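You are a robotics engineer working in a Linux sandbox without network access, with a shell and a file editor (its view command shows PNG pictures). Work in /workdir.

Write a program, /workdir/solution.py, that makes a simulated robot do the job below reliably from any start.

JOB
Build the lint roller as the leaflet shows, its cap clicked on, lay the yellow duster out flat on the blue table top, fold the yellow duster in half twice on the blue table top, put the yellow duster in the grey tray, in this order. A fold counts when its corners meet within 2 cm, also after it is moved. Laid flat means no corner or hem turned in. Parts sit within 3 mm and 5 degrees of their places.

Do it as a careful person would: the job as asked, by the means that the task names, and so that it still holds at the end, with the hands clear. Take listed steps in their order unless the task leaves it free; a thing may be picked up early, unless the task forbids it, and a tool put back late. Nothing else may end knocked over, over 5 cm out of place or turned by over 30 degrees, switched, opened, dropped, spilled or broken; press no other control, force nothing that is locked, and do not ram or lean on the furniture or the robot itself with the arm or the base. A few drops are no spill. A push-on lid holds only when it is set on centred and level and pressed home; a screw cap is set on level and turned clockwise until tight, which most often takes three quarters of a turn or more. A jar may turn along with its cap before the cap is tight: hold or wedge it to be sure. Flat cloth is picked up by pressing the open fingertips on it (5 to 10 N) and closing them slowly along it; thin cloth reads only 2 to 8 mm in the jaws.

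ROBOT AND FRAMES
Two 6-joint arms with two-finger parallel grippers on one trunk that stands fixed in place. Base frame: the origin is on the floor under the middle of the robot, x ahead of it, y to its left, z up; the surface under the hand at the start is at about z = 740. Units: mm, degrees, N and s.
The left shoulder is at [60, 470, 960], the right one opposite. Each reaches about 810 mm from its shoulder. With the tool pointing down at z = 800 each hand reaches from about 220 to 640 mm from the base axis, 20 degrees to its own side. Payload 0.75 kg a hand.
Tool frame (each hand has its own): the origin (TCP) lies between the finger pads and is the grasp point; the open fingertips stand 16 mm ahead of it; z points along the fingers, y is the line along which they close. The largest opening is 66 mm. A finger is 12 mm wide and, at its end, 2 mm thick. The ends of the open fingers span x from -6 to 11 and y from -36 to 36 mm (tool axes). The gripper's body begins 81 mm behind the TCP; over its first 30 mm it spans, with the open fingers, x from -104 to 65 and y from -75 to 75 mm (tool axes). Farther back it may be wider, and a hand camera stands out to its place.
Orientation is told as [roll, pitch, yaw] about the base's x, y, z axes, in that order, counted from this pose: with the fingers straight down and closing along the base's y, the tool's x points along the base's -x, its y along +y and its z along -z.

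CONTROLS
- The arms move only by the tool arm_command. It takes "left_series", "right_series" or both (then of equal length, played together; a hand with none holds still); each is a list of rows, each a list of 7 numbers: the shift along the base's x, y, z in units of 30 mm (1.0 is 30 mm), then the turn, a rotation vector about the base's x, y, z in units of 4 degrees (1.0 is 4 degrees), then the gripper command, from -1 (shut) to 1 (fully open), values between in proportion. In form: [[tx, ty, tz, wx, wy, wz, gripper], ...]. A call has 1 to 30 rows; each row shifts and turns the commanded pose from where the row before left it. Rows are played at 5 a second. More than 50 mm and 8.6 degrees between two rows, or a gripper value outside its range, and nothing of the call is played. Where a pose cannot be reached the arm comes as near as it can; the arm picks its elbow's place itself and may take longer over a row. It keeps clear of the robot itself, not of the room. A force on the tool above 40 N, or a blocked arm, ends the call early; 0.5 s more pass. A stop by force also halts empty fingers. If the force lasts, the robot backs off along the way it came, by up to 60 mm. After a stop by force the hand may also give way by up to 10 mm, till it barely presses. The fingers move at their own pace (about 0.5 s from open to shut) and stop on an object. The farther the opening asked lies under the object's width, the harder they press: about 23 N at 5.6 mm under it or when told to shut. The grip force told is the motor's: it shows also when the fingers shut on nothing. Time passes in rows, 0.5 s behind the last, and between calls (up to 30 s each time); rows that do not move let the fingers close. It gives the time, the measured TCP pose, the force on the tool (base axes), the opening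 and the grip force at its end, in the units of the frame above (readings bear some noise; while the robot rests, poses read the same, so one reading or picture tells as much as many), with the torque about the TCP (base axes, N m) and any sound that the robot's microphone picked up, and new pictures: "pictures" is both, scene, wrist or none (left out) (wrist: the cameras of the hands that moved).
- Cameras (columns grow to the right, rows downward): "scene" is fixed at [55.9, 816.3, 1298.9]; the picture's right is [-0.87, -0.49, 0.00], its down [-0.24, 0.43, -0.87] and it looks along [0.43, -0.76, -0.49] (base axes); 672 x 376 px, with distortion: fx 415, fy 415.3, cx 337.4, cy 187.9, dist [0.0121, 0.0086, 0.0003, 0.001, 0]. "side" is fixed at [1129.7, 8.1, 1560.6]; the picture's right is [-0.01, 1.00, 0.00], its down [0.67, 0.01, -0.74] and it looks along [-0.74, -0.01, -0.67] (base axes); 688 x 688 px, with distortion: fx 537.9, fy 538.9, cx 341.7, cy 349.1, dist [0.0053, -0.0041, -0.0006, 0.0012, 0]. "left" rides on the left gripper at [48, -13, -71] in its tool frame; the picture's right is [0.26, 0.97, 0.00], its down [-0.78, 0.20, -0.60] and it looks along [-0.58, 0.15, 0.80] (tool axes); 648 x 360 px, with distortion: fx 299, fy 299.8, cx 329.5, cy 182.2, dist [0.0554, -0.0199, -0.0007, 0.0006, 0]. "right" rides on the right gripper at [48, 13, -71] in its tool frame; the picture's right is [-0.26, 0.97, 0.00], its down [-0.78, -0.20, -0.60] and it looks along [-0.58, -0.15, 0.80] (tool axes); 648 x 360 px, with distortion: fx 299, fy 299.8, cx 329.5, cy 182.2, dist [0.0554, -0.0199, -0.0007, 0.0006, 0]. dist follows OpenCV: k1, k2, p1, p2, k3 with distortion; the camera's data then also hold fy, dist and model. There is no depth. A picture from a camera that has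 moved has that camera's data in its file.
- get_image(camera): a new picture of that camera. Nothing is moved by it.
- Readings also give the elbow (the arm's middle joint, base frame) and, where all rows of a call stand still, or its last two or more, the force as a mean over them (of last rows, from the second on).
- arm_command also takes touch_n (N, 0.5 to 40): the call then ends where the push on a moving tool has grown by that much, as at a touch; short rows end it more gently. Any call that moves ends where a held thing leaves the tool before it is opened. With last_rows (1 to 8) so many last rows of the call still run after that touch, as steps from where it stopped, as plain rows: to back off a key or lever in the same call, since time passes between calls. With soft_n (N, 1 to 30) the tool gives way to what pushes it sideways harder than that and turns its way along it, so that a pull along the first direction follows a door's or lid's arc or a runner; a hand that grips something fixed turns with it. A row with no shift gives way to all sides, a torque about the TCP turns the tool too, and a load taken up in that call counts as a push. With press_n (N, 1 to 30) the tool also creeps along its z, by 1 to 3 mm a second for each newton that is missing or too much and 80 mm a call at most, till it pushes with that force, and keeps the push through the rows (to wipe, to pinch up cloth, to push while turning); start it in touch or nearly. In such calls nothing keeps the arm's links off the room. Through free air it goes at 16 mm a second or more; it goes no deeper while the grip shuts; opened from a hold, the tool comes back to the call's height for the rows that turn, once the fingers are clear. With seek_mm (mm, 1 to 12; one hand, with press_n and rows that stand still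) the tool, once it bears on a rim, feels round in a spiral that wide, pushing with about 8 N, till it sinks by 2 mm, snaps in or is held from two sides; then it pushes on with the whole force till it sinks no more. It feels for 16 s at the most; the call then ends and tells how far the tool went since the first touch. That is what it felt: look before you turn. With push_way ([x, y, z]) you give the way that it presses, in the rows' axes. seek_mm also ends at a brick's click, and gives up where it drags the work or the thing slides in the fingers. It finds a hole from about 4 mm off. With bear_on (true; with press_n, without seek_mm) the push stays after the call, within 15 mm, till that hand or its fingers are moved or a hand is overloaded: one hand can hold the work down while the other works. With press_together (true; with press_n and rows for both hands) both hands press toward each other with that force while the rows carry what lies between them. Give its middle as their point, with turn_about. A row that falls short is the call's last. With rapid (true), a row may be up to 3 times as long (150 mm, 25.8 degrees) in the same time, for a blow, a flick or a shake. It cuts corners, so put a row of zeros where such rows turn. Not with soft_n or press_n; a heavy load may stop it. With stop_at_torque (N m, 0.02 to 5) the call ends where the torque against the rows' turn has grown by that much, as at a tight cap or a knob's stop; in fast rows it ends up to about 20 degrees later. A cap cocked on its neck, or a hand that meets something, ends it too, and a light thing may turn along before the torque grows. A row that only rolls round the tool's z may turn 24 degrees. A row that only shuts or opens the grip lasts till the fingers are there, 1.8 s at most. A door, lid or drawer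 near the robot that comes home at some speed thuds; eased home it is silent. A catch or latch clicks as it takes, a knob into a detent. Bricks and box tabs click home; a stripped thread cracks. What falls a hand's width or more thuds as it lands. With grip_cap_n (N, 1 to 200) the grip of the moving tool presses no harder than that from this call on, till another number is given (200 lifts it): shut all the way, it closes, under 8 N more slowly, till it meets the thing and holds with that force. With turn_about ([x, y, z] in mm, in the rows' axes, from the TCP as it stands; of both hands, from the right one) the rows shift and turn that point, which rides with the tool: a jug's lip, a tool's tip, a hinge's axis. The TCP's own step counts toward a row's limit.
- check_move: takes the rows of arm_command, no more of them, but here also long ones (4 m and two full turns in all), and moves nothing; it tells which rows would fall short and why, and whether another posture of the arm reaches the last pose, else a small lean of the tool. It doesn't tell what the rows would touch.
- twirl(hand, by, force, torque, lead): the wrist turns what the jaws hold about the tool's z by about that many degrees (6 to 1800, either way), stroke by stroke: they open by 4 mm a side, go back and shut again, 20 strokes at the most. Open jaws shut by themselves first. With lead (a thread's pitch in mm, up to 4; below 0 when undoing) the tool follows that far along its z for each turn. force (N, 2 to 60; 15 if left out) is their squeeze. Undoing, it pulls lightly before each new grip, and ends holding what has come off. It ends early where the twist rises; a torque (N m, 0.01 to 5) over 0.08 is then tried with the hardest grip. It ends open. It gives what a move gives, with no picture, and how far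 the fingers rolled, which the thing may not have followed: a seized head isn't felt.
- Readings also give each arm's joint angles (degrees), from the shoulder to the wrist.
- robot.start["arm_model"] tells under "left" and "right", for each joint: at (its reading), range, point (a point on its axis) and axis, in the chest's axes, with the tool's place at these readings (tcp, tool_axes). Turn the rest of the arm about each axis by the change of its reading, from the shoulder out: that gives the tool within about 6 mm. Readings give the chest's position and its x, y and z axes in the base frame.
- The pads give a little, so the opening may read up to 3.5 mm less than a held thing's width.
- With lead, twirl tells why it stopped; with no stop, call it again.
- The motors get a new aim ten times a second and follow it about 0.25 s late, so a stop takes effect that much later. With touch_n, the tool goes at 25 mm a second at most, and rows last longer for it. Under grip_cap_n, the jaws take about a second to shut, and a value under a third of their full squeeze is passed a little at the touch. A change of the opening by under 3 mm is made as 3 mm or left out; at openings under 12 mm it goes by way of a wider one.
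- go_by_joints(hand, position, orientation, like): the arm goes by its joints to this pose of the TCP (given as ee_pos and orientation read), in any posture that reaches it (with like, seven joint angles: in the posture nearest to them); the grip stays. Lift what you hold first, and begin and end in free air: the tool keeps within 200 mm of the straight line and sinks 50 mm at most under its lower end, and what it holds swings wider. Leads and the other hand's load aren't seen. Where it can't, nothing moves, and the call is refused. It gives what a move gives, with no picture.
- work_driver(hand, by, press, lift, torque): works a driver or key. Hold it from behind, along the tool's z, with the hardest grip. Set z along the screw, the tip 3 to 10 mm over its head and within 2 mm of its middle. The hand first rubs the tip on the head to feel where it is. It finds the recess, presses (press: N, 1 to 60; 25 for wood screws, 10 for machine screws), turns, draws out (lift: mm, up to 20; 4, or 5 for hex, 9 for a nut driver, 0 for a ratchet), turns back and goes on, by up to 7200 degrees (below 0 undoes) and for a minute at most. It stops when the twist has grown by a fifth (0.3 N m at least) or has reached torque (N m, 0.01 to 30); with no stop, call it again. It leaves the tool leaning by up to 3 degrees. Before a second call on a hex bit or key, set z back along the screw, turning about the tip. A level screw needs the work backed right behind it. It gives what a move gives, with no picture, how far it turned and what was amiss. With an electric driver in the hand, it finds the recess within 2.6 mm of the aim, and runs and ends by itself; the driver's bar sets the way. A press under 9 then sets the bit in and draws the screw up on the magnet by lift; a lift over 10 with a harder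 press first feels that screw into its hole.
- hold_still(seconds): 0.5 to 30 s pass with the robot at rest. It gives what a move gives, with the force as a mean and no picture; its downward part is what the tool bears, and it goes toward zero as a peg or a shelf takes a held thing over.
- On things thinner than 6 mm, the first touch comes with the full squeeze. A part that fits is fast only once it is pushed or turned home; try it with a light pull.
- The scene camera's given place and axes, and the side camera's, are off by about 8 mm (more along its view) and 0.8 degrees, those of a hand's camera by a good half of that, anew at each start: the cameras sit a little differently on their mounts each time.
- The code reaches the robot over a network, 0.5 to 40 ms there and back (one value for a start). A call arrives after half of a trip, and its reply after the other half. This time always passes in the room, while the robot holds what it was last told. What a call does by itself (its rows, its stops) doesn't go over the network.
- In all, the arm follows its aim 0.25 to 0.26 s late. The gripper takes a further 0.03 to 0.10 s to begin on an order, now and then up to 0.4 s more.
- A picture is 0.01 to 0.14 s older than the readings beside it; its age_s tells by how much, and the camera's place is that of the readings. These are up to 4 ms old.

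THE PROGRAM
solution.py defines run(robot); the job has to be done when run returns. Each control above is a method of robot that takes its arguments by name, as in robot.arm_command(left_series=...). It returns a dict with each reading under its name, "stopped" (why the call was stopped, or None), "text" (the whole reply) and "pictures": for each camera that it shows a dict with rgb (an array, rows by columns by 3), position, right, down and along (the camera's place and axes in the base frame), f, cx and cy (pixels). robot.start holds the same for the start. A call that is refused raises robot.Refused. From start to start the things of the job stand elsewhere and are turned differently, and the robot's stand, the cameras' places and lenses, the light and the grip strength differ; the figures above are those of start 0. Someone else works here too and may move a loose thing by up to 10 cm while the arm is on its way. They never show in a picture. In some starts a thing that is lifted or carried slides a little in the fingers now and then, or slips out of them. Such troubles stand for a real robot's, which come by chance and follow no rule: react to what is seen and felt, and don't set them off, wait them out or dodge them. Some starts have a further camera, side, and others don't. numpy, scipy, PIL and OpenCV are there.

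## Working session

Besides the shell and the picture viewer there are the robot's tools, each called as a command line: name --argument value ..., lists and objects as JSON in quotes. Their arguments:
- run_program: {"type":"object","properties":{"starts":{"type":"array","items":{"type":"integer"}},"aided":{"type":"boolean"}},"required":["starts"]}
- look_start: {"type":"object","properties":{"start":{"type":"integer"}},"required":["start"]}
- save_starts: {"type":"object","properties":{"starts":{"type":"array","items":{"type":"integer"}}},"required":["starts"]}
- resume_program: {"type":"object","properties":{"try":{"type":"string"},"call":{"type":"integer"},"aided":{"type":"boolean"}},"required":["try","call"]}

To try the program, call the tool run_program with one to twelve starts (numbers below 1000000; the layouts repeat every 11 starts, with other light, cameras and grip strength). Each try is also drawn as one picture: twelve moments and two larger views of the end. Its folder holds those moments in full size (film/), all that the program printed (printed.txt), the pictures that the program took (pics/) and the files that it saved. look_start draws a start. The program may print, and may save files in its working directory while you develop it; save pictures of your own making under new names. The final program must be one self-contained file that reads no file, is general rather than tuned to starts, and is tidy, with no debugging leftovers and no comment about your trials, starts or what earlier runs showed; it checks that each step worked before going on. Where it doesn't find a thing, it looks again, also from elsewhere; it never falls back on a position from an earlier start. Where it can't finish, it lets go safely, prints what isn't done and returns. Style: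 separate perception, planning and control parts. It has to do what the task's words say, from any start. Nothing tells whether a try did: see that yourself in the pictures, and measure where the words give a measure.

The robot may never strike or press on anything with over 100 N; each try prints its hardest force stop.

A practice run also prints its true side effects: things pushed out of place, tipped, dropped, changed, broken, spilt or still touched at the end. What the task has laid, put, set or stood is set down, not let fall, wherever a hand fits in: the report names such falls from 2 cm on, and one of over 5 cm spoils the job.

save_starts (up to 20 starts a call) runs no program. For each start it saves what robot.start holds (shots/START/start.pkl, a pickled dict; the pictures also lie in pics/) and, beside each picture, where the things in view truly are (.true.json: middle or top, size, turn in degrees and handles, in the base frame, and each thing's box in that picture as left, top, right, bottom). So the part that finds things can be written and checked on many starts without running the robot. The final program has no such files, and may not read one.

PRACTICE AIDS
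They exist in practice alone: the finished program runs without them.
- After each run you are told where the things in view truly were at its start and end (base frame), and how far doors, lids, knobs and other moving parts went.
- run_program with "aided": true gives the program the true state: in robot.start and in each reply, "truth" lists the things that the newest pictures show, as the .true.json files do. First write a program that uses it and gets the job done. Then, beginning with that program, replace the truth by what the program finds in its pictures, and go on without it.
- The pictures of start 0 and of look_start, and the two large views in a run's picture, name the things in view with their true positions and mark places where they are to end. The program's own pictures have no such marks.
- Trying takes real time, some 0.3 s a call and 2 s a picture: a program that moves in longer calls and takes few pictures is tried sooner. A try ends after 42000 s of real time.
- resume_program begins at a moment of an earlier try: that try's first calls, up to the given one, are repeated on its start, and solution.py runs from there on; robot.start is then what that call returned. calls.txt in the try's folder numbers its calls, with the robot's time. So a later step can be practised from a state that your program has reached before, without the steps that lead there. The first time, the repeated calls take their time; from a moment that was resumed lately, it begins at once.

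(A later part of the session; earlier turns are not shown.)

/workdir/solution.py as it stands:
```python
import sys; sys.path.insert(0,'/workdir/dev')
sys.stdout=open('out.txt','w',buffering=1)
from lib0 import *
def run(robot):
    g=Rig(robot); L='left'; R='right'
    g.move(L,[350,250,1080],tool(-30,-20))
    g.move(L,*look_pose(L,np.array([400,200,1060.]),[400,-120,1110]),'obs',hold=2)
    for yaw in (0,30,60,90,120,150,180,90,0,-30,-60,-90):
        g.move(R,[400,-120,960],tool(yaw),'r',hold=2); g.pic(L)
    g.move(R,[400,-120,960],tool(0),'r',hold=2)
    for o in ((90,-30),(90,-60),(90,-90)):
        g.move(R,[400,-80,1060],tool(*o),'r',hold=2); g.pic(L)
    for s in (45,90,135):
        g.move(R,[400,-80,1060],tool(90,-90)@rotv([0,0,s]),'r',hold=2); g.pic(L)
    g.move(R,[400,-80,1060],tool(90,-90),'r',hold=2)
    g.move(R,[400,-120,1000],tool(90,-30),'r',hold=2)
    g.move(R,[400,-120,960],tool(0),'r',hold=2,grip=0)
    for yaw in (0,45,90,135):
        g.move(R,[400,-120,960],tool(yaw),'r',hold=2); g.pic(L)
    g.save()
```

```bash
            plain = soft(np.abs(red - green), 0.3, 0.2) * soft(np.abs(blue - green), 0.4, 0.25)
            self._colours = {
                "table": soft(cool, -0.28, -0.16) * soft(blue - green, 0.0, 0.06) * soft(light, -0.95, -0.7),
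                "dark": soft(light, -0.4, -0.75),
                "grey": plain * soft(cool, -0.08, -0.2) * soft(light, -0.5, -0.25),
                "white": plain * soft(cool, -0.15, -0.28) * soft(light, -0.05, 0.2),
                "teal": soft(green - red, 0.35, 0.55) * soft(blue - green, 0.2, 0.08),
                "orange": soft(red - green, 0.22, 0.34) * soft(green - blue, 0.2, 0.35) * soft(light, -1.1, -0.7),
                "yellow": soft(1.0 * (green - blue) - 1.0 * np.abs(red - green - 0.1), 0.3, 0.55),
            }
        return self._colours

    def edges(self, pixels, normals, reach):
        """The best edge along each normal: its pixel, and its strength from 0 to 1."""
        steps = np.arange(-reach - 1, reach + 1.01, 0.5)
        line = pixels[:, None] + steps[None, :, None] * normals[:, None]
        along = (normals[:, ::-1] * [-1, 1])[:, None]
        profile = sum(self.sample(self.smooth, line + k * along) for k in (-1, 0, 1)) / 3
        slope = norm(profile[:, 2:] - profile[:, :-2])
        before, here, after = slope[:, :-2], slope[:, 1:-1], slope[:, 2:]
        merit = np.sqrt(here) * (here >= before) * (here >= after) * np.exp(-0.78 * (steps[2:-2] / reach) ** 2)
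        best = np.arange(len(pixels)), merit.argmax(1)
        a, b, c = before[best], here[best], after[best]
        offset = steps[2:-2][best[1]] + 0.5 * np.clip(0.5 * (a - c) / np.minimum(a - 2 * b + c, -1e-6), -1, 1)
        return pixels + offset[:, None] * normals, soft(b, 4, 16) * (merit[best] > 0)


# A finger's cross sections in the tool frame: z, the span in x, the span in y beyond the opening.
FINGER_SECTIONS = [(15.4, (-0.9, 8.7), (0, 2.2)), (-30, (-19, 21), (3, 22)), (-40, (-28, 31), (3, 28)),
                   (-52, (-26, 29), (3, 28)), (-66, (-19, 21), (3, 27))]

# Model points (in the frame of their owner) and the edges that were found for them.
Match = namedtuple("Match", "points pixels normals weights")


def match_edges(view, pose, points, tangents, reach, camera=None):
    pixels = view.project(pose.to_world(points), camera)
    normals = unit(view.project(pose.to_world(points + 0.1 * tangents), camera) - pixels)[:, ::-1] * [1, -1]
    if not len(points):
        return Match(points, pixels, normals, np.zeros(0))
    found, weights = view.edges(pixels, normals, reach)
    return Match(points, found, normals, weights)


def misfit(view, pose, match, camera=None):
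    """How far the model's points lie from their edges, in pixels."""
    return np.sum((view.project(pose.to_world(match.points), camera) - match.pixels) * match.normals, 1)


def calibrate_mount(view):
    """Find where the camera sits on the hand from the straight edges of the open fingers."""
    points, tangents = [], []
    for side in (-1, 1):
        def corner(x, y, z):
            return np.array([x, side * (view.opening / 2 + y), z])
        for a, b, share in ((corner(-0.9, 0, 15.4), corner(8.7, 0, 15.4), np.linspace(0.15, 0.85, 10)),
                            (corner(-0.9, 0, 15.4), corner(-17.2, 4.4, -30), np.linspace(0.03, 0.8, 25)),
                            (corner(8.7, 2.2, 15.4), corner(18.0, 21.4, -30), np.linspace(0.03, 0.8, 25))):
            points.append(a + share[:, None] * (b - a))
            tangents.append(np.tile(unit(b - a), (len(share), 1)))
    points, tangents = np.vstack(points), np.vstack(tangents)
    tool, nominal = Pose(np.zeros(3), np.eye(3)), Arm(view.arm.hand).mount
    value = view.smooth.max(2)
    dark = cv2.morphologyEx((value < 0.42 * np.median(value[:100])).astype(np.uint8), cv2.MORPH_OPEN, np.ones((3, 3)))
    distance = np.minimum(sum(cv2.distanceTransform(m, cv2.DIST_L2, 3) for m in (dark, 1 - dark)), 10)
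    shifts = np.mgrid[-14:15:1.5, -12:13:1.5, -14:15:2.0].reshape(3, -1).T
    pixels = view.project(points[None] - shifts[:, None], nominal)
    start = nominal.shifted(shifts[view.sample(10 - distance, pixels).mean(1).argmax()])
    step, spread = nominal.step_to(start), np.array([4, 4, 4, 0.3, 0.3, 0.3])
    for reach in (8, 5, 3, 2):
        match = match_edges(view, tool, points, tangents, reach, nominal.nudged(step))
        step = least_squares(lambda s: np.r_[match.weights * misfit(view, tool, match, nominal.nudged(s)),
                                             0.3 * s / spread], step, loss="cauchy", f_scale=reach / 3).x
    fits = np.abs(misfit(view, tool, match, nominal.nudged(step))) < 0.7
    if np.mean(fits * match.weights) < 0.6:
        return False
    view.arm.mount = nominal.nudged(step)
    view.refresh()
    return True


def hidden_by(body, eye, points):
    """Which of the points the body hides from the eye."""
    origin = body.pose.to_local(eye)
    ray = body.pose.to_local(points) - origin
    ray[:, 2] += 1e-9
    a, b = np.sum(ray[:, :2] ** 2, 1) + 1e-12, ray[:, :2] @ origin[:2]
    hidden = np.zeros(len(points), bool)
    for radius, bottom, top, sides in SHAPES[body.name].prisms:
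        square = b * b - a * (origin[:2] @ origin[:2] - (radius - (0.9 if sides else 0.3)) ** 2)
        root = np.sqrt(np.maximum(square, 0))
        ends = (np.array([[bottom + 0.2], [top - 0.2]]) - origin[2]) / ray[:, 2]
        enter = np.maximum.reduce([(-b - root) / a, ends.min(0), np.zeros_like(a)])
        leave = np.minimum.reduce([(-b + root) / a, ends.max(0), np.ones_like(a)])
        hidden |= (square > 0) & (leave > enter)
    return hidden


def outline(view, body, others=(), flats=False):
    """The visible points of a body's outline and their tangents, in the body's frame.

    With flats, a ten-sided prism is known to have flats that face the body's y axis.
    """
    shape, eye = SHAPES[body.name], body.pose.to_local(view.camera.p)
    points, tangents = [], []
    rims = [(r, h, sides) for r, *ends, sides in shape.prisms for h in ends if r > 6 or h == ends[0]]
    for radius, height, sides in rims + [(r, h, 0) for r, h in shape.circles]:
        count = int(np.clip(600 * radius / norm(eye - height * UP), 12, 90))
        angle = (np.arange(count) + 0.5) * 360 / count
        facing = (angle // 36 + 0.5) * 36 if sides and flats else angle
        if sides and flats:
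            radius = 0.97 * radius / np.cos(np.radians(angle - facing))
        points.append(np.column_stack([*(radius * toward(angle)), np.full(count, height)]))
        tangents.append(np.column_stack([*toward(facing + 90), np.zeros(count)]))
    for radius, bottom, top, sides in shape.prisms:
        if top - bottom > 8 and norm(eye[:2]) > 1.2 * radius:
            heights = np.linspace(bottom + 2, top - 2, int((top - bottom) / 3))
            for side in (-1, 1):
                angle = heading(eye) + side * np.degrees(np.arccos(radius / norm(eye[:2])))
                place = 1.02 * radius * toward(round(angle / 36) * 36) if sides and flats else radius * toward(angle)
                points.append(np.array([at_height(place, h) for h in heights]))
                tangents.append(np.tile(UP, (len(heights), 1)))
    points, tangents = np.vstack(points), np.vstack(tangents)
    world = body.pose.to_world(points)
    seen = view.shows(view.project(world))
    for other in (body, *others):
        seen &= ~hidden_by(other, view.camera.p, world)
    return points[seen], tangents[seen]


def match_body(view, body, reach, others=(), flats=False):
    return match_edges(view, body.pose, *outline(view, body, others, flats), reach)


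# A fitted body, the share of its outline that was found, and the edges that were matched.
Fit = namedtuple("Fit", "body quality match")


def fit_body(view, body, spread, reach=6, others=(), flats=False, pivot=0.0, start=None):
    """Fit a body's pose to the edges in a view.

    spread tells how far it may be off (shifts and turns in its own axes, about the point
    at the height pivot on its axis); start is a first guess of that step.
    """
    lift = Pose(pivot * UP, np.eye(3))
    centre, spread = body.pose @ lift, np.asarray(spread, float)

    def moved(step):
        return centre.nudged(step) @ lift.inverse()

    step = np.zeros(6) if start is None else np.array(start, float)
    for width in (reach, 0.7 * reach, 0.45 * reach, 2.0, 2.0):
        width = max(width, 2.0)
        match = match_body(view, Body(body.name, moved(step)), width, others, flats)
        if len(match.points) < 12:
            return Fit(body, 0.0, match)
        for _ in range(3):
            error = misfit(view, moved(step), match)
            slope = np.column_stack([(misfit(view, moved(step + 0.01 * e), match) - error) / 0.01 for e in np.eye(6)])
            weight = match.weights / (1 + (3.5 * error / width) ** 2) / (0.6 * width) ** 2
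            step = step - np.linalg.solve(slope.T @ (weight[:, None] * slope) + np.diag(spread ** -2.0),
                                          slope.T @ (weight * error) + step / spread ** 2)
    slack = 0.6 + 150 / norm(moved(step).to_world(match.points) - view.camera.p).mean()
    found = match.weights * (np.abs(misfit(view, moved(step), match)) < min(slack, 1.6))
    return Fit(Body(body.name, moved(step)), float(found.mean()), match)


# What shows around a standing thing's axis at the height of its plainest face:
# rings (inner radius, outer radius) with the colour that is there, or with "-" isn't.
LOOKS = {
    "stand": (101.2, [(11, 25, "teal"), (32, 37, "-teal")]),
    "ring": (12, [(8, 14, "dark"), (20, 25, "-dark"), (20, 25, "table")]),
    "drum": (88, [(0, 3.5, "dark"), (8, 15, "grey"), (8, 15, "-dark")]),
    "roll": (100, [(0, 17, "dark"), (20.8, 22.6, "white")]),
    "cap": (6, [(0, 19, "teal"), (27, 32, "-teal"), (27, 32, "table")]),
    "cover": (125, [(0, 24, "orange"), (30, 34, "-orange")]),
}


def level_grid(low, high, z, pitch):
    """Points on a level, pitch apart: rows along x, columns along y."""
    xs, ys = (np.arange(a, b, pitch) for a, b in zip(low, high))
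    return np.stack([*np.meshgrid(xs, ys, indexing="ij"), np.full((len(xs), len(ys)), z)], -1)


def find_standing(view, name, low, high, spread):
    """The fits of the best places, within a rectangle, at which the thing may stand."""
    height, rings = LOOKS[name]
    grid = level_grid(np.subtract(low, 40), np.add(high, 40), TABLE_Z + height, 1.5)
    pixels = view.project(grid)
    seen = view.sample(view.free.astype(np.float32), pixels)
    radius = 1.5 * norm(np.moveaxis(np.mgrid[-25:26, -25:26], 0, -1))
    score = np.ones(seen.shape, np.float32)
    for inner, outer, colour in rings:
        kernel = ((radius >= inner) & (radius <= outer)).astype(np.float32)
        kernel /= kernel.sum()
        value = view.sample(view.colours[colour.lstrip("-")], pixels)
        value = 1 - value if colour[0] == "-" else value
        cover = cv2.filter2D(seen, -1, kernel, borderType=cv2.BORDER_CONSTANT)
        score *= cv2.filter2D(value * seen, -1, kernel, borderType=cv2.BORDER_CONSTANT) / np.maximum(cover, 0.75)
    if name == "cover":
        light = view.sample(np.log(view.smooth[..., 1] + 8), pixels)
        top, rim = (((radius > a) & (radius < b)).astype(np.float32) for a, b in ((21, 26), (29, 34)))
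        score *= soft(cv2.filter2D(light, -1, top / top.sum() - rim / rim.sum()), -0.3, 0.3)
    fits = []
    for _ in range(3):
        row, column = np.unravel_index(score.argmax(), score.shape)
        if score[row, column] < 0.2:
            break
        fit = fit_body(view, Body(name, upright(grid[row, column])), spread, pivot=height)
        if len(fit.match.points) >= 25:
            fits.append(fit._replace(quality=fit.quality * min(1.0, 0.4 + score[row, column])))
        cv2.circle(score, (int(column), int(row)), 14, 0, -1)
    return sorted(fits, key=lambda fit: -fit.quality)


def face_centre(body):
    return body.pose.to_world(LOOKS[body.name][0] * UP)


def agreeing(sightings, within):
    """Of (view, fit) pairs, the best group that tells one place, one fit a view."""
    best, best_weight = [], 0.0
    for _, seed in sightings:
        group = {}
        for view, fit in sorted(sightings, key=lambda pair: pair[1].quality):
            if norm(face_centre(fit.body) - face_centre(seed.body)) < within:
                group[view] = fit
        weight = sum(fit.quality ** 3 for fit in group.values())
        if weight > best_weight:
            best, best_weight = list(group.items()), weight
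    return best


def calibrate_joints(arms, sightings):
    """Solve for the joints' offsets and the places of the things that the views show.

    sightings maps a thing's name to its (view, fit) pairs. Returns the things as bodies.
    """
    views = list({view: None for pairs in sightings.values() for view, _ in pairs})
    places = {name: np.median([face_centre(fit.body)[:2] for _, fit in pairs], 0) for name, pairs in sightings.items()}
    matches = {(view, name): fit.match for name, pairs in sightings.items() for view, fit in pairs}
    index, count = {}, 0
    for key, size in [(arm, 6) for arm in arms] + [(view, 6) for view in views] + [(name, 2) for name in places]:
        index[key], count = np.arange(count, count + size), count + size
    priors = {arm: np.array([0.6, 0.6, 0.6, 2, 2, 3]) for arm in arms}
    priors.update({view: np.array([0.1, 0.1, 0.1, 0.15, 0.15, 0.2]) for view in views})
    for tolerance in (40, 15, 6, 3, 1.5, 1, 0.7, 0.7):
        bodies = {name: Body(name, upright(xy)) for name, xy in places.items()}
        normal, gradient = 1e-6 * np.eye(count), np.zeros(count)
        for key, spread in priors.items():
            normal[index[key], index[key]] += spread ** -2.0
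            gradient[index[key]] += (key.play if key in views else key.offsets) / spread ** 2
        for view in views:
            varied = [view.arm.corrected(view.q, view.told, view.play + 0.01 * e) @ view.arm.mount for e in np.eye(6)]
            for name, body in bodies.items():
                if (view, name) not in matches:
                    continue
                if tolerance <= 1:
                    matches[view, name] = match_body(view, body, 2.5, [b for b in bodies.values() if b is not body])
                match = matches[view, name]
                error = misfit(view, body.pose, match)
                by_joint = [misfit(view, body.pose, match, camera) for camera in varied]
                by_place = [misfit(view, body.pose.shifted(0.01 * e), match) for e in np.eye(3)[:2]]
                slope = (np.column_stack(2 * by_joint + by_place) - error[:, None]) / 0.01
                weight = match.weights / (1 + (error / tolerance) ** 2) / (1 + 0.3 * tolerance) ** 2
                rows = np.r_[index[view.arm], index[view], index[name]]
                normal[np.ix_(rows, rows)] += slope.T @ (weight[:, None] * slope)
                gradient[rows] += slope.T @ (weight * error)
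        step = -np.linalg.solve(normal, gradient)
        for arm in arms:
            arm.offsets = arm.offsets + step[index[arm]]
        for view in views:
            view.play = view.play + step[index[view]]
            view.refresh()
        places = {name: xy + step[index[name]] for name, xy in places.items()}
    return {name: Body(name, upright(xy)) for name, xy in places.items()}
EOF
cat > /workdir/build.py <<'EOF'
import glob,sys
src=''.join(open(f).read() for f in sorted(glob.glob('/workdir/src/[a-z]_*.py')))
open('/workdir/dev/sol.py','w').write(src)
if len(sys.argv)>1:
    extra='' if sys.argv[1]=='final' else open('/workdir/dev/hooks.py').read()+(open(sys.argv[1]).read() if sys.argv[1]!='dev' else '')
    open('/workdir/solution.py','w').write(src+extra)
EOF
cd /workdir; python3 build.py; cd dev; cat > t1.py <<'EOF'
from v import *; from sol import *; import time
np.set_printoptions(suppress=True,linewidth=200,precision=2)
NAMES={'lint roller handle':'stand','bearing ring':'ring','roller drum':'drum','fresh lint roll':'roll','roller end cap':'cap','roller cover':'cover'}
print(Arm('left').mount,Arm('right').mount)
for run in ('003_start0','003_start4','003_start7'):
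    L=logof(run); arms={h:Arm(h) for h in HANDS}; t0=time.time()
    tr={NAMES[t['name']]:np.array(t['centre'][:2]) for d in L for t in d.get('truth',[]) if t['name'] in NAMES}
    for h in HANDS: print(calibrate_mount(View(arms[h],L[0]['pictures'][h],L[0])),arms[h].mount.p-Arm(h).mount.p)
    views=[View(arms[c],p,L[i]) for i,c,p in pics(L,HANDS) if (c=='left' and i in (1,17,18,19,20,25,26,27)) or (c=='right' and i in (28,29,30,32,33))]
    S={}
    for n in LOOKS:
        al=[(v,f) for v in views for f in find_standing(v,n,(180,-250),(700,520),[10,10,10,3,3,1]) ]
        good=agreeing([x for x in al if x[1].quality>.45],45); S[n]=good
        print(n,'in',[round(f.quality,2) for v,f in good],'out',[(round(f.quality,2),int(norm(face_centre(f.body)[:2]-tr[n]))) for v,f in al if not any(f is g for _,g in good)])
    t1=time.time(); B=calibrate_joints(list(arms.values()),S)
    print(t1-t0,time.time()-t1,arms['left'].offsets,arms['right'].offsets,[B[n].pose.p[:2]-tr[n] for n in B])
EOF
python3 t1.py
```

```text
2 [ -0.97   8.79  15.46  -0.07   2.2  -17.24   4.38  18.06  21.38] 0.06938489526510364
[[ 186.4345045  -583.60493861  833.        ]
 [ 175.44590656   15.16278679  833.        ]
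 [ 165.38565113  616.3849127   833.        ]]
[175.44590656  15.70529564 781.5695582 ]
Pose(p=array([ 48.1, -12.7, -71.4]), R=array([[ 0.26, -0.78, -0.58],
       [ 0.97,  0.21,  0.15],
       [ 0.  , -0.6 ,  0.8 ]])) Pose(p=array([ 48.1,  12.7, -71.4]), R=array([[-0.26, -0.78, -0.58],
       [ 0.97, -0.21, -0.15],
       [-0.  , -0.6 ,  0.8 ]]))
True [-1.81 -1.55 -3.65]
True [ 7.09  1.87 -2.04]
stand in [np.float32(0.57), np.float32(0.78), 0.86, 0.87, 0.87, 0.88, 0.88, 0.89, 0.89, 0.91, 0.92] out [(np.float32(0.18), 19), (np.float32(0.14), 17), (np.float32(0.17), 18), (np.float32(0.1), 237), (np.float32(0.15), 28), (np.float32(0.14), 15), (np.float32(0.16), 23), (np.float32(0.12), 20), (np.float32(0.1), 215), (np.float32(0.08), 237), (np.float32(0.24), 7), (np.float32(0.12), 33), (np.float32(0.27), 17), (np.float32(0.13), 39), (np.float32(0.32), 10), (np.float32(0.13), 30), (np.float32(0.16), 24), (np.float32(0.11), 33), (np.float32(0.14), 29), (np.float32(0.12), 36), (np.float32(0.13), 17), (np.float32(0.12), 34)]
ring in [0.89, 0.93, 0.93, 0.94, 0.98] out [(np.float32(0.18), 243), (np.float32(0.16), 339), (np.float32(0.1), 135), (np.float32(0.15), 341), (np.float32(0.14), 347), (np.float32(0.11), 171), (np.float32(0.19), 231), (np.float32(0.26), 238), (0.33, 124), (np.float32(0.24), 218), (np.float32(0.1), 18), (np.float32(0.37), 317), (np.float32(0.26), 129), (np.float32(0.4), 313), (np.float32(0.23), 347), (np.float32(0.4), 322), (0.39, 126), (np.float32(0.19), 197), (np.float32(0.31), 314), (np.float32(0.27), 343), (np.float32(0.15), 132), (np.float32(0.3), 185), (np.float32(0.28), 304), (np.float32(0.2), 339), (0.4, 121), (np.float32(0.31), 181), (0.4, 117), (np.float32(0.15), 116)]
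drum in [0.83, 0.86, 0.87, 0.9, 0.92, 0.96, 0.98, 0.99, 0.99, 1.0] out [(0.32, 453), (0.21, 483), (0.42, 245), (np.float32(0.26), 266), (0.38, 421), (0.17, 257), (np.float32(0.13), 275), (0.16, 235), (np.float32(0.12), 262), (0.17, 245), (np.float32(0.12), 268), (np.float32(0.14), 133), (np.float32(0.08), 20), (np.float32(0.27), 245), (0.22, 219), (0.15, 237), (np.float32(0.14), 280), (np.float32(0.1), 261), (np.float32(0.43), 471), (0.15, 218), (0.37, 507), (0.32, 439), (0.38, 457), (0.15, 198), (np.float32(0.05), 223), (0.2, 413), (np.float32(0.13), 334)]
roll in [np.float32(0.63), 0.78, 0.78, 0.81, 0.82, 0.88, 0.89, 0.94, 0.97] out [(np.float32(0.21), 275), (np.float32(0.2), 299), (np.float32(0.13), 276), (np.float32(0.09), 301), (np.float32(0.15), 305), (np.float32(0.06), 357), (np.float32(0.06), 267), (np.float32(0.05), 299), (np.float32(0.08), 304), (np.float32(0.06), 267), (np.float32(0.21), 268), (np.float32(0.19), 284), (np.float32(0.14), 242), (np.float32(0.04), 185), (np.float32(0.03), 168), (np.float32(0.26), 238), (np.float32(0.25), 288), (np.float32(0.19), 364), (np.float32(0.28), 280), (np.float32(0.2), 213), (np.float32(0.06), 287), (np.float32(0.14), 258), (np.float32(0.06), 150)]
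cap in [np.float32(0.65), 0.69, 0.77, 0.81, 0.83] out [(np.float32(0.21), 349), (np.float32(0.14), 312), (np.float32(0.14), 328), (np.float32(0.15), 299), (np.float32(0.08), 327), (np.float32(0.14), 19), (np.float32(0.14), 337), (np.float32(0.13), 345), (np.float32(0.27), 312), (np.float32(0.15), 277), (np.float32(0.22), 319), (np.float32(0.14), 288), (np.float32(0.05), 373), (np.float32(0.31), 324), (np.float32(0.15), 385), (np.float32(0.1), 402), (np.float32(0.26), 330), (np.float32(0.26), 399), (np.float32(0.17), 379), (np.float32(0.31), 269), (np.float32(0.21), 282), (np.float32(0.24), 263), (np.float32(0.17), 268), (np.float32(0.15), 45), (np.float32(0.39), 29), (np.float32(0.26), 258), (np.float32(0.22), 264), (np.float32(0.28), 255), (np.float32(0.2), 268)]
cover in [np.float32(0.62), 0.88] out [(np.float32(0.11), 45), (np.float32(0.05), 17), (np.float32(0.05), 28), (np.float32(0.12), 224), (np.float32(0.09), 280), (np.float32(0.03), 162), (np.float32(0.39), 246), (np.float32(0.22), 206), (np.float32(0.23), 292), (np.float32(0.11), 321), (np.float32(0.07), 232), (np.float32(0.2), 276), (np.float32(0.06), 259), (np.float32(0.04), 226), (np.float32(0.19), 261), (np.float32(0.08), 108), (np.float32(0.05), 278), (0.28, 229), (np.float32(0.16), 212), (np.float32(0.12), 234), (np.float32(0.27), 288), (np.float32(0.49), 19), (np.float32(0.15), 250), (np.float32(0.12), 336), (np.float32(0.07), 329), (np.float32(0.07), 309), (np.float32(0.27), 324), (np.float32(0.15), 317), (np.float32(0.09), 314), (np.float32(0.12), 348), (np.float32(0.05), 365), (np.float32(0.04), 352), (np.float32(0.27), 353), (np.float32(0.19), 335), (np.float32(0.09), 348)]
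6.558813095092773 0.3993499279022217 [-0.43 -0.06 -0.01  0.65  1.14 -2.  ] [-0.97 -0.3   0.22  2.43  0.91  3.15] [array([-2.66,  0.96]), array([-2.94,  0.89]), array([-3.11,  0.36]), array([-2.97,  1.06]), array([-4.03,  0.78]), array([-3.17,  0.88])]
True [ 1.83 -2.65 -7.57]
True [-0.93 -2.38  2.89]
stand in [0.82, 0.85, 0.86, 0.86, 0.87, 0.87, 0.89, 0.9, 0.94] out [(np.float32(0.14), 27), (np.float32(0.13), 28), (np.float32(0.15), 22), (np.float32(0.1), 25), (np.float32(0.14), 25), (np.float32(0.13), 23), (np.float32(0.17), 25), (np.float32(0.13), 23), (np.float32(0.14), 23), (np.float32(0.1), 24), (np.float32(0.06), 119), (np.float32(0.03), 140), (np.float32(0.03), 142), (np.float32(0.16), 29), (np.float32(0.15), 29), (np.float32(0.22), 25), (np.float32(0.2), 29), (np.float32(0.22), 42), (np.float32(0.14), 51), (np.float32(0.15), 31), (np.float32(0.14), 35), (np.float32(0.26), 20), (np.float32(0.16), 53), (np.float32(0.12), 52), (np.float32(0.19), 41), (np.float32(0.12), 82), (np.float32(0.09), 50)]
ring in [0.46, 0.93, 0.94, 0.98] out [(np.float32(0.11), 166), (np.float32(0.08), 261), (np.float32(0.05), 349), (np.float32(0.03), 256), (np.float32(0.15), 321), (np.float32(0.05), 325), (np.float32(0.03), 323), (np.float32(0.09), 351), (np.float32(0.05), 358), (np.float32(0.07), 352), (np.float32(0.05), 334), (0.41, 7), (np.float32(0.18), 323), (np.float32(0.04), 359), (np.float32(0.31), 164), (np.float32(0.06), 280), (np.float32(0.35), 272), (np.float32(0.32), 147), (0.42, 15), (np.float32(0.3), 202), (np.float32(0.27), 216), (np.float32(0.34), 254), (np.float32(0.32), 210), (np.float32(0.18), 232), (np.float32(0.3), 275), (np.float32(0.2), 221), (np.float32(0.19), 258), (0.44, 9), (0.29, 268), (np.float32(0.11), 289)]
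drum in [0.68, 0.74] out [(np.float32(0.23), 569), (0.17, 339), (np.float32(0.13), 360), (0.33, 356), (np.float32(0.22), 514), (np.float32(0.11), 369), (np.float32(0.24), 291), (0.16, 360), (np.float32(0.14), 374), (np.float32(0.34), 272), (0.13, 346), (np.float32(0.11), 367), (0.13, 355), (np.float32(0.12), 373), (np.float32(0.15), 309), (np.float32(0.25), 269), (np.float32(0.25), 354), (np.float32(0.23), 334), (np.float32(0.33), 355), (0.33, 341), (np.float32(0.23), 281), (np.float32(0.33), 557), (np.float32(0.31), 480), (np.float32(0.26), 489), (0.31, 653), (np.float32(0.28), 485), (np.float32(0.28), 509), (np.float32(0.29), 451), (np.float32(0.21), 346), (np.float32(0.18), 309), (0.3, 474), (np.float32(0.25), 231), (np.float32(0.24), 389), (np.float32(0.15), 363)]
roll in [np.float32(0.47), 0.64, 0.71, 0.74, 0.77, 0.81, 0.87, 0.89, 0.92, 0.93] out [(np.float32(0.2), 236), (np.float32(0.08), 216), (np.float32(0.13), 213), (np.float32(0.09), 267), (np.float32(0.15), 246), (np.float32(0.07), 218), (np.float32(0.1), 259), (np.float32(0.08), 232), (np.float32(0.06), 198), (np.float32(0.23), 196), (np.float32(0.2), 230), (np.float32(0.05), 297), (np.float32(0.03), 273), (np.float32(0.15), 174), (np.float32(0.29), 185), (np.float32(0.25), 165), (np.float32(0.17), 181), (np.float32(0.17), 150)]
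cap in [0.56, 0.65, 0.67, 0.69, 0.8, 0.85, 0.85, 0.92, 0.92, 0.97] out [(np.float32(0.16), 155), (np.float32(0.06), 135), (np.float32(0.17), 137), (np.float32(0.09), 113), (np.float32(0.18), 12), (np.float32(0.13), 93), (np.float32(0.1), 134), (np.float32(0.12), 155), (np.float32(0.11), 147), (np.float32(0.17), 127), (np.float32(0.15), 141), (np.float32(0.11), 22), (np.float32(0.05), 13), (np.float32(0.12), 24), (np.float32(0.06), 15), (np.float32(0.14), 122), (np.float32(0.12), 24), (np.float32(0.23), 203), (np.float32(0.18), 134), (np.float32(0.25), 150), (np.float32(0.15), 176), (np.float32(0.25), 160), (np.float32(0.22), 191), (np.float32(0.19), 204), (np.float32(0.28), 178), (np.float32(0.23), 220)]
cover in [0.92, np.float32(0.9), 0.95, 0.98, 1.0] out [(np.float32(0.15), 317), (np.float32(0.11), 381), (np.float32(0.09), 27), (np.float32(0.05), 385), (np.float32(0.26), 340), (np.float32(0.23), 344), (np.float32(0.06), 351), (np.float32(0.21), 379), (np.float32(0.11), 60), (np.float32(0.66), 2), (np.float32(0.14), 376), (np.float32(0.13), 306), (np.float32(0.06), 379), (np.float32(0.05), 294), (np.float32(0.35), 300), (np.float32(0.13), 341), (np.float32(0.02), 19), (np.float32(0.06), 346), (np.float32(0.01), 27), (np.float32(0.16), 345), (np.float32(0.16), 374), (np.float32(0.09), 399), (np.float32(0.13), 390), (np.float32(0.13), 406), (np.float32(0.13), 377), (np.float32(0.18), 391), (np.float32(0.11), 400), (np.float32(0.1), 380), (np.float32(0.17), 398), (np.float32(0.15), 404), (np.float32(0.27), 392), (np.float32(0.16), 395), (np.float32(0.12), 402)]
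6.726088285446167 0.35988283157348633 [ 0.24  0.24 -0.43 -0.45  0.03 -0.4 ] [ 0.48 -0.21 -0.09 -1.19 -0.42  1.56] [array([2.06, 0.05]), array([ 1.27, -0.27]), array([0.93, 0.12]), array([1.52, 0.82]), array([ 1.33, -0.26]), array([ 1.59, -0.02])]
True [ 0.87 -5.78 -0.16]
True [-3.77  3.11  2.12]
stand in [0.55, np.float32(0.67), 0.85, 0.86, 0.87, 0.88, 0.9, 0.9, 0.91, 0.92] out [(np.float32(0.24), 20), (np.float32(0.13), 28), (np.float32(0.15), 39), (np.float32(0.13), 37), (np.float32(0.15), 13), (np.float32(0.11), 22), (np.float32(0.13), 14), (np.float32(0.12), 31), (np.float32(0.17), 25), (np.float32(0.13), 42), (np.float32(0.2), 38), (np.float32(0.1), 45), (np.float32(0.06), 244), (np.float32(0.06), 249), (np.float32(0.04), 230), (np.float32(0.23), 25), (np.float32(0.19), 31), (np.float32(0.21), 29), (np.float32(0.15), 23), (np.float32(0.17), 27), (np.float32(0.13), 27), (np.float32(0.17), 8), (np.float32(0.12), 21), (np.float32(0.05), 195), (np.float32(0.04), 195)]
ring in [0.5, 0.54, np.float32(0.61), np.float32(0.71), 0.89, 0.92] out [(np.float32(0.29), 200), (np.float32(0.21), 172), (np.float32(0.16), 248), (0.37, 190), (np.float32(0.12), 498), (np.float32(0.1), 247), (np.float32(0.08), 187), (0.5, 190), (np.float32(0.13), 243), (0.3, 195), (np.float32(0.11), 246), (0.43, 193), (np.float32(0.35), 196), (np.float32(0.24), 198), (np.float32(0.34), 198), (np.float32(0.32), 187), (np.float32(0.17), 186), (0.36, 38), (np.float32(0.27), 208), (np.float32(0.13), 251), (np.float32(0.4), 202), (0.38, 176), (np.float32(0.36), 199), (np.float32(0.28), 180), (np.float32(0.15), 227), (0.35, 173), (np.float32(0.31), 195), (np.float32(0.12), 197), (0.44, 169), (np.float32(0.15), 246)]
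drum in [0.74, 0.76, 0.85, 0.87, 0.88, 0.9, 0.99, 1.0] out [(0.32, 303), (0.23, 340), (0.29, 314), (0.27, 312), (0.3, 337), (0.15, 348), (0.37, 290), (np.float32(0.13), 222), (0.13, 208), (np.float32(0.25), 279), (0.17, 198), (0.41, 319), (0.3, 295), (0.43, 308), (0.24, 279), (0.35, 311), (np.float32(0.25), 278), (0.18, 326), (0.24, 354), (0.17, 225), (0.34, 366), (0.32, 327), (0.3, 287), (0.33, 333), (0.24, 287), (0.2, 210), (np.float32(0.13), 269), (np.float32(0.1), 110), (0.19, 253), (np.float32(0.16), 262)]
roll in [0.65, 0.83, 0.83, 0.84, 0.84, 0.85, 0.87, 0.88, 0.89] out [(np.float32(0.12), 277), (np.float32(0.07), 408), (np.float32(0.2), 290), (np.float32(0.18), 358), (np.float32(0.27), 352), (np.float32(0.11), 276), (np.float32(0.3), 291), (np.float32(0.01), 149), (np.float32(0.21), 290), (np.float32(0.06), 370), (np.float32(0.26), 365), (np.float32(0.1), 371), (np.float32(0.3), 247), (np.float32(0.15), 359), (np.float32(0.23), 336), (np.float32(0.12), 236), (np.float32(0.34), 383), (np.float32(0.3), 300), (np.float32(0.05), 190), (np.float32(0.21), 379), (np.float32(0.16), 370), (np.float32(0.12), 296), (np.float32(0.28), 362), (np.float32(0.19), 269), (np.float32(0.04), 376), (np.float32(0.08), 168), (np.float32(0.06), 231)]
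cap in [0.6, np.float32(0.61), np.float32(0.63), 0.81, 0.84, 0.87, 0.89] out [(np.float32(0.11), 264), (np.float32(0.12), 258), (np.float32(0.12), 272), (np.float32(0.11), 254), (np.float32(0.42), 14), (np.float32(0.12), 261), (np.float32(0.08), 262), (np.float32(0.23), 253), (np.float32(0.22), 244), (np.float32(0.11), 39), (np.float32(0.17), 285), (np.float32(0.15), 265), (np.float32(0.17), 286), (np.float32(0.11), 290), (np.float32(0.12), 20)]
cover in [0.98, 0.97, np.float32(0.86), 0.89, np.float32(0.89), 0.94, np.float32(0.95), 0.96, np.float32(0.98), 0.99, 1.0, 1.0] out [(np.float32(0.42), 12), (np.float32(0.49), 11), (np.float32(0.02), 24), (np.float32(0.12), 31), (np.float32(0.08), 22), (np.float32(0.59), 17), (np.float32(0.26), 241), (np.float32(0.19), 219), (np.float32(0.05), 200), (np.float32(0.18), 76), (np.float32(0.05), 15), (np.float32(0.4), 163), (np.float32(0.24), 130), (np.float32(0.08), 28), (np.float32(0.05), 104), (np.float32(0.22), 310), (np.float32(0.06), 279), (np.float32(0.1), 287), (np.float32(0.08), 286), (np.float32(0.06), 191), (np.float32(0.04), 236), (np.float32(0.12), 300), (np.float32(0.03), 289), (np.float32(0.15), 330), (np.float32(0.12), 168), (np.float32(0.08), 307)]
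6.433079719543457 0.45337438583374023 [-0.37 -0.07 -0.14  1.66 -1.11 -0.71] [-0.22 -0.13  0.09 -0.24  0.11 -3.87] [array([ 2.92, -2.27]), array([ 1.5 , -1.95]), array([ 2.46, -1.74]), array([ 3.66, -0.39]), array([ 1.65, -0.97]), array([ 2.6 , -2.48])]
```

```bash
cd /workdir && ls -la . src dev runs && cat build.py && cat src/a_geometry.py
```

```text
.:
total 48
drwxr-xr-x  9 agent agent 4096 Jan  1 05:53 .
drwxr-xr-x 22 root  root  4096 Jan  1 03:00 ..
-rw-r--r--  1 agent agent  351 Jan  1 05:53 build.py
drwxr-xr-x  3 agent agent 4096 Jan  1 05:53 dev
drwxr-xr-x  2 agent agent 4096 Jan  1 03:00 pics
drwxr-xr-x  9 agent agent 4096 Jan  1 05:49 runs
drwxr-xr-x 22 agent agent 4096 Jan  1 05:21 shots
-rw-r--r--  1 agent agent  940 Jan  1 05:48 solution.py
drwxr-xr-x  2 agent agent 4096 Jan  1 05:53 src
drwxr-xr-x  3 agent agent 4096 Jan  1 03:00 start0
-rw-r--r--  1 agent agent  788 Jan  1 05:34 tools_mont.py
drwxr-xr-x  2 agent agent 4096 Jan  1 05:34 view

dev:
total 380
drwxr-xr-x 3 agent agent   4096 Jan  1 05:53 .
drwxr-xr-x 9 agent agent   4096 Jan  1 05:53 ..
drwxr-xr-x 2 agent agent   4096 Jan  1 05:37 __pycache__
-rw-r--r-- 1 agent agent    683 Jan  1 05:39 cal1.py
-rw-r--r-- 1 agent agent 301248 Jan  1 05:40 cal2.pkl
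-rw-r--r-- 1 agent agent   2799 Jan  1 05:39 cal2.py
-rw-r--r-- 1 agent agent   1730 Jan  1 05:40 cal3.py
-rw-r--r-- 1 agent agent   3605 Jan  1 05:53 cal4.py
-rw-r--r-- 1 agent agent   7018 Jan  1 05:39 fit0.py
-rw-r--r-- 1 agent agent   1489 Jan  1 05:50 hull.py
-rw-r--r-- 1 agent agent   1530 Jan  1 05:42 kin0.py
-rw-r--r-- 1 agent agent   3796 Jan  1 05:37 lib0.py
-rw-r--r-- 1 agent agent  26476 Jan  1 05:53 sol.py
-rw-r--r-- 1 agent agent   1352 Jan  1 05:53 t1.py
-rw-r--r-- 1 agent agent    951 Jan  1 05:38 v.py

runs:
total 36
drwxr-xr-x 9 agent agent 4096 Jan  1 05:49 .
drwxr-xr-x 9 agent agent 4096 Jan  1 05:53 ..
drwxr-xr-x 4 agent agent 4096 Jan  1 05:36 002_start0
drwxr-xr-x 4 agent agent 4096 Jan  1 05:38 003_start0
drwxr-xr-x 4 agent agent 4096 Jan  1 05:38 003_start4
drwxr-xr-x 4 agent agent 4096 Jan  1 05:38 003_start7
drwxr-xr-x 4 agent agent 4096 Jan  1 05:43 004_start0
drwxr-xr-x 4 agent agent 4096 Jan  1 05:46 005_start0
drwxr-xr-x 4 agent agent 4096 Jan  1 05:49 006_start4

src:
total 36
drwxr-xr-x 2 agent agent  4096 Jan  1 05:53 .
drwxr-xr-x 9 agent agent  4096 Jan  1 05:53 ..
-rw-r--r-- 1 agent agent  7066 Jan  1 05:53 a_geometry.py
-rw-r--r-- 1 agent agent 19410 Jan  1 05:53 b_vision.py
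import glob,sys
src=''.join(open(f).read() for f in sorted(glob.glob('/workdir/src/[a-z]_*.py')))
open('/workdir/dev/sol.py','w').write(src)
if len(sys.argv)>1:
    extra='' if sys.argv[1]=='final' else open('/workdir/dev/hooks.py').read()+(open(sys.argv[1]).read() if sys.argv[1]!='dev' else '')
    open('/workdir/solution.py','w').write(src+extra)
"""Build a lint roller, then spread a duster, fold it twice and put it in a tray.

The program has five parts: geometry, perception, planning, control and the job.
Lengths are in mm and angles in degrees, in the robot's base frame unless told otherwise.
"""
from collections import namedtuple
from itertools import combinations, product

import cv2
import numpy as np
from scipy.optimize import least_squares
from scipy.spatial.transform import Rotation

# ======================================================================================
# Geometry
# ======================================================================================

TABLE_Z = 740.0
HANDS = ("left", "right")
UP = np.array([0.0, 0.0, 1.0])
TOOL_DOWN = np.diag([-1.0, 1.0, -1.0])


class Failure(Exception):
    """A step of the job can't be done."""


def unit(v):
    v = np.asarray(v, float)
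    return v / np.maximum(np.linalg.norm(v, axis=-1, keepdims=True), 1e-9)


def norm(v):
    return np.linalg.norm(v, axis=-1)


def rot(vector):
    """The matrix of a rotation vector."""
    return cv2.Rodrigues(np.radians(np.asarray(vector, float)))[0]


def rotvec(matrix):
    return np.degrees(Rotation.from_matrix(matrix).as_rotvec())


def turn_between(a, b):
    """The least rotation that takes direction a to direction b."""
    axis = np.cross(a, b)
    return rot(unit(axis) * np.degrees(np.arctan2(norm(axis), np.dot(a, b))))


def heading(v):
    return np.degrees(np.arctan2(v[1], v[0]))


def toward(angle):
    return np.array([np.cos(np.radians(angle)), np.sin(np.radians(angle))])


def wrap(angle):
    return (angle + 180) % 360 - 180


def at_height(xy, z):
    return np.array([xy[0], xy[1], z], float)


def tool_axes(azimuth, lean):
    """Tool axes with the fingers leaning from straight down toward the azimuth."""
    return rot([0, 0, azimuth]) @ rot([0, -lean, 0]) @ TOOL_DOWN


class Pose(namedtuple("Pose", "p R")):
    """A place p and axes R (as columns)."""

    def __matmul__(self, other):
        return Pose(self.p + self.R @ other.p, self.R @ other.R)

    def inverse(self):
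        return Pose(-self.p @ self.R, self.R.T)

    def to_world(self, points):
        return np.asarray(points, float) @ self.R.T + self.p

    def to_local(self, points):
        return (np.asarray(points, float) - self.p) @ self.R

    def shifted(self, by):
        return Pose(self.p + by, self.R)

    def nudged(self, step):
        """Shifted by step[:3] and turned by step[3:], both in its own axes."""
        return self @ Pose(np.asarray(step[:3], float), rot(step[3:]))

    def step_to(self, other):
        change = self.inverse() @ other
        return np.r_[change.p, rotvec(change.R)]


def upright(xy, z=TABLE_Z):
    return Pose(at_height(xy, z), np.eye(3))


class Arm:
    """The kinematics of one arm, with the calibration of its joints and its camera."""

    UPPER = np.array([60.0, 0.0, 300.0])
    FOREARM, HAND = 300.0, 199.75
    LIMITS = np.array([[-170, -98, 12, -120, 18, -168], [170, 66, 170, 120, 121, 168]])
    LINK_TO_TOOL = np.array([[0.0, 0, 1], [0, 1, 0], [-1, 0, 0]])

    def __init__(self, hand):
        self.hand = hand
        self.side = side = 1 if hand == "right" else -1
        self.shoulder = np.array([60.0, -470.0 * side, 960.0])
        self.offsets = np.zeros(6)
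        along = unit([-0.5766, -0.1527 * side, 0.8026])
        right = unit(np.cross([0, 0, side], along) * side * -1)
        self.mount = Pose(np.array([48.1, 12.7 * side, -71.4]),
                          np.column_stack([right, np.cross(along, right), along]))

    def links(self, q):
        """The elbow, the wrist and the tool's pose at the joint angles q."""
        waist = rot([0, 0, self.side * q[0]])
        elbow = self.shoulder + waist @ rot([0, q[1], 0]) @ self.UPPER
        forearm = waist @ rot([0, q[1] + q[2] - 90, 0])
        wrist = elbow + self.FOREARM * forearm[:, 0]
        axes = (forearm @ rot([self.side * q[3], 0, 0]) @ rot([0, q[4], 0])
                @ rot([self.side * q[5], 0, 0]) @ self.LINK_TO_TOOL)
        return elbow, wrist, Pose(wrist + self.HAND * axes[:, 2], axes)

    def pose(self, q):
        return self.links(q)[2]

    def joints(self, pose):
        """The joint angles for a tool pose, or None where it is out of easy reach."""
        span = pose.p - self.HAND * pose.R[:, 2] - self.shoulder
        length, upper = norm(span), norm(self.UPPER)
        if not 120 < length < upper + self.FOREARM - 6:
            return None
        rise = np.degrees(np.arcsin(span[2] / length))
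        at_shoulder, at_wrist = (np.degrees(np.arccos((a * a + length ** 2 - b * b) / (2 * a * length)))
                                 for a, b in ((upper, self.FOREARM), (self.FOREARM, upper)))
        lift = np.degrees(np.arctan2(self.UPPER[2], self.UPPER[0])) - rise - at_shoulder
        dip = at_wrist - rise
        m = (rot([0, 0, heading(span)]) @ rot([0, dip, 0])).T @ pose.R @ self.LINK_TO_TOOL.T
        q = np.array([self.side * heading(span), lift, dip + 90 - lift,
                      self.side * heading([-m[2, 0], m[1, 0]]),
                      np.degrees(np.arccos(np.clip(m[0, 0], -1, 1))),
                      self.side * heading([m[0, 2], m[0, 1]])])
        return q if np.all((q > self.LIMITS[0]) & (q < self.LIMITS[1])) else None

    def reading(self, reply):
        """The joint angles and the tool's pose as the motors tell them."""
        q = np.delete(np.array(reply[self.hand + "_joint angles"], float), 2)
        turn = Rotation.from_euler("xyz", reply[self.hand + "_orientation"], degrees=True)
        return q, Pose(np.array(reply[self.hand + "_ee_pos"], float), turn.as_matrix() @ TOOL_DOWN)

    def corrected(self, q, told, play=0.0):
        """Where the tool truly is when the motors tell q and the pose told."""
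        return self.pose(q + self.offsets + play) @ self.pose(q).inverse() @ told

    def outward(self, point):
        return heading(np.asarray(point)[:2] - self.shoulder[:2])


# The roller's parts as stacks of round or ten-sided prisms (radius, bottom, top, sides),
# with the further circles (radius, height) that show on them.
Shape = namedtuple("Shape", "prisms circles")
SHAPES = {
    "holder": Shape([(36.0, 0, 5, 0), (16.4, 5, 48.7, 0)], []),
    "handle": Shape([(10.9, 48.7, 97.2, 0), (28.0, 97.2, 101.2, 0), (5.0, 101.2, 210.5, 0)], [(3.4, 213.4)]),
    "ring": Shape([(16.2, 0, 12, 10)], [(5.25, 12)]),
    "drum": Shape([(18.15, 0, 88, 10)], [(5.2, 88)]),
    "roll": Shape([(23.5, 0, 100, 0)], [(19.7, 100)]),
    "cap": Shape([(21.7, 0, 4.4, 10), (10.5, 4.4, 18, 0)], []),
    "cover": Shape([(27.2, 0, 125, 0)], []),
}
SHAPES["stand"] = Shape(SHAPES["holder"].prisms + SHAPES["handle"].prisms, SHAPES["handle"].circles)
PARTS = ("ring", "drum", "roll", "cap", "cover")

# A body's pose has its origin in the middle of its foot and its z along its axis.
Body = namedtuple("Body", "name pose")


def height_of(name):
    return SHAPES[name].prisms[-1][2]


def radius_of(name):
    return max(prism[0] for prism in SHAPES[name].prisms)
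```

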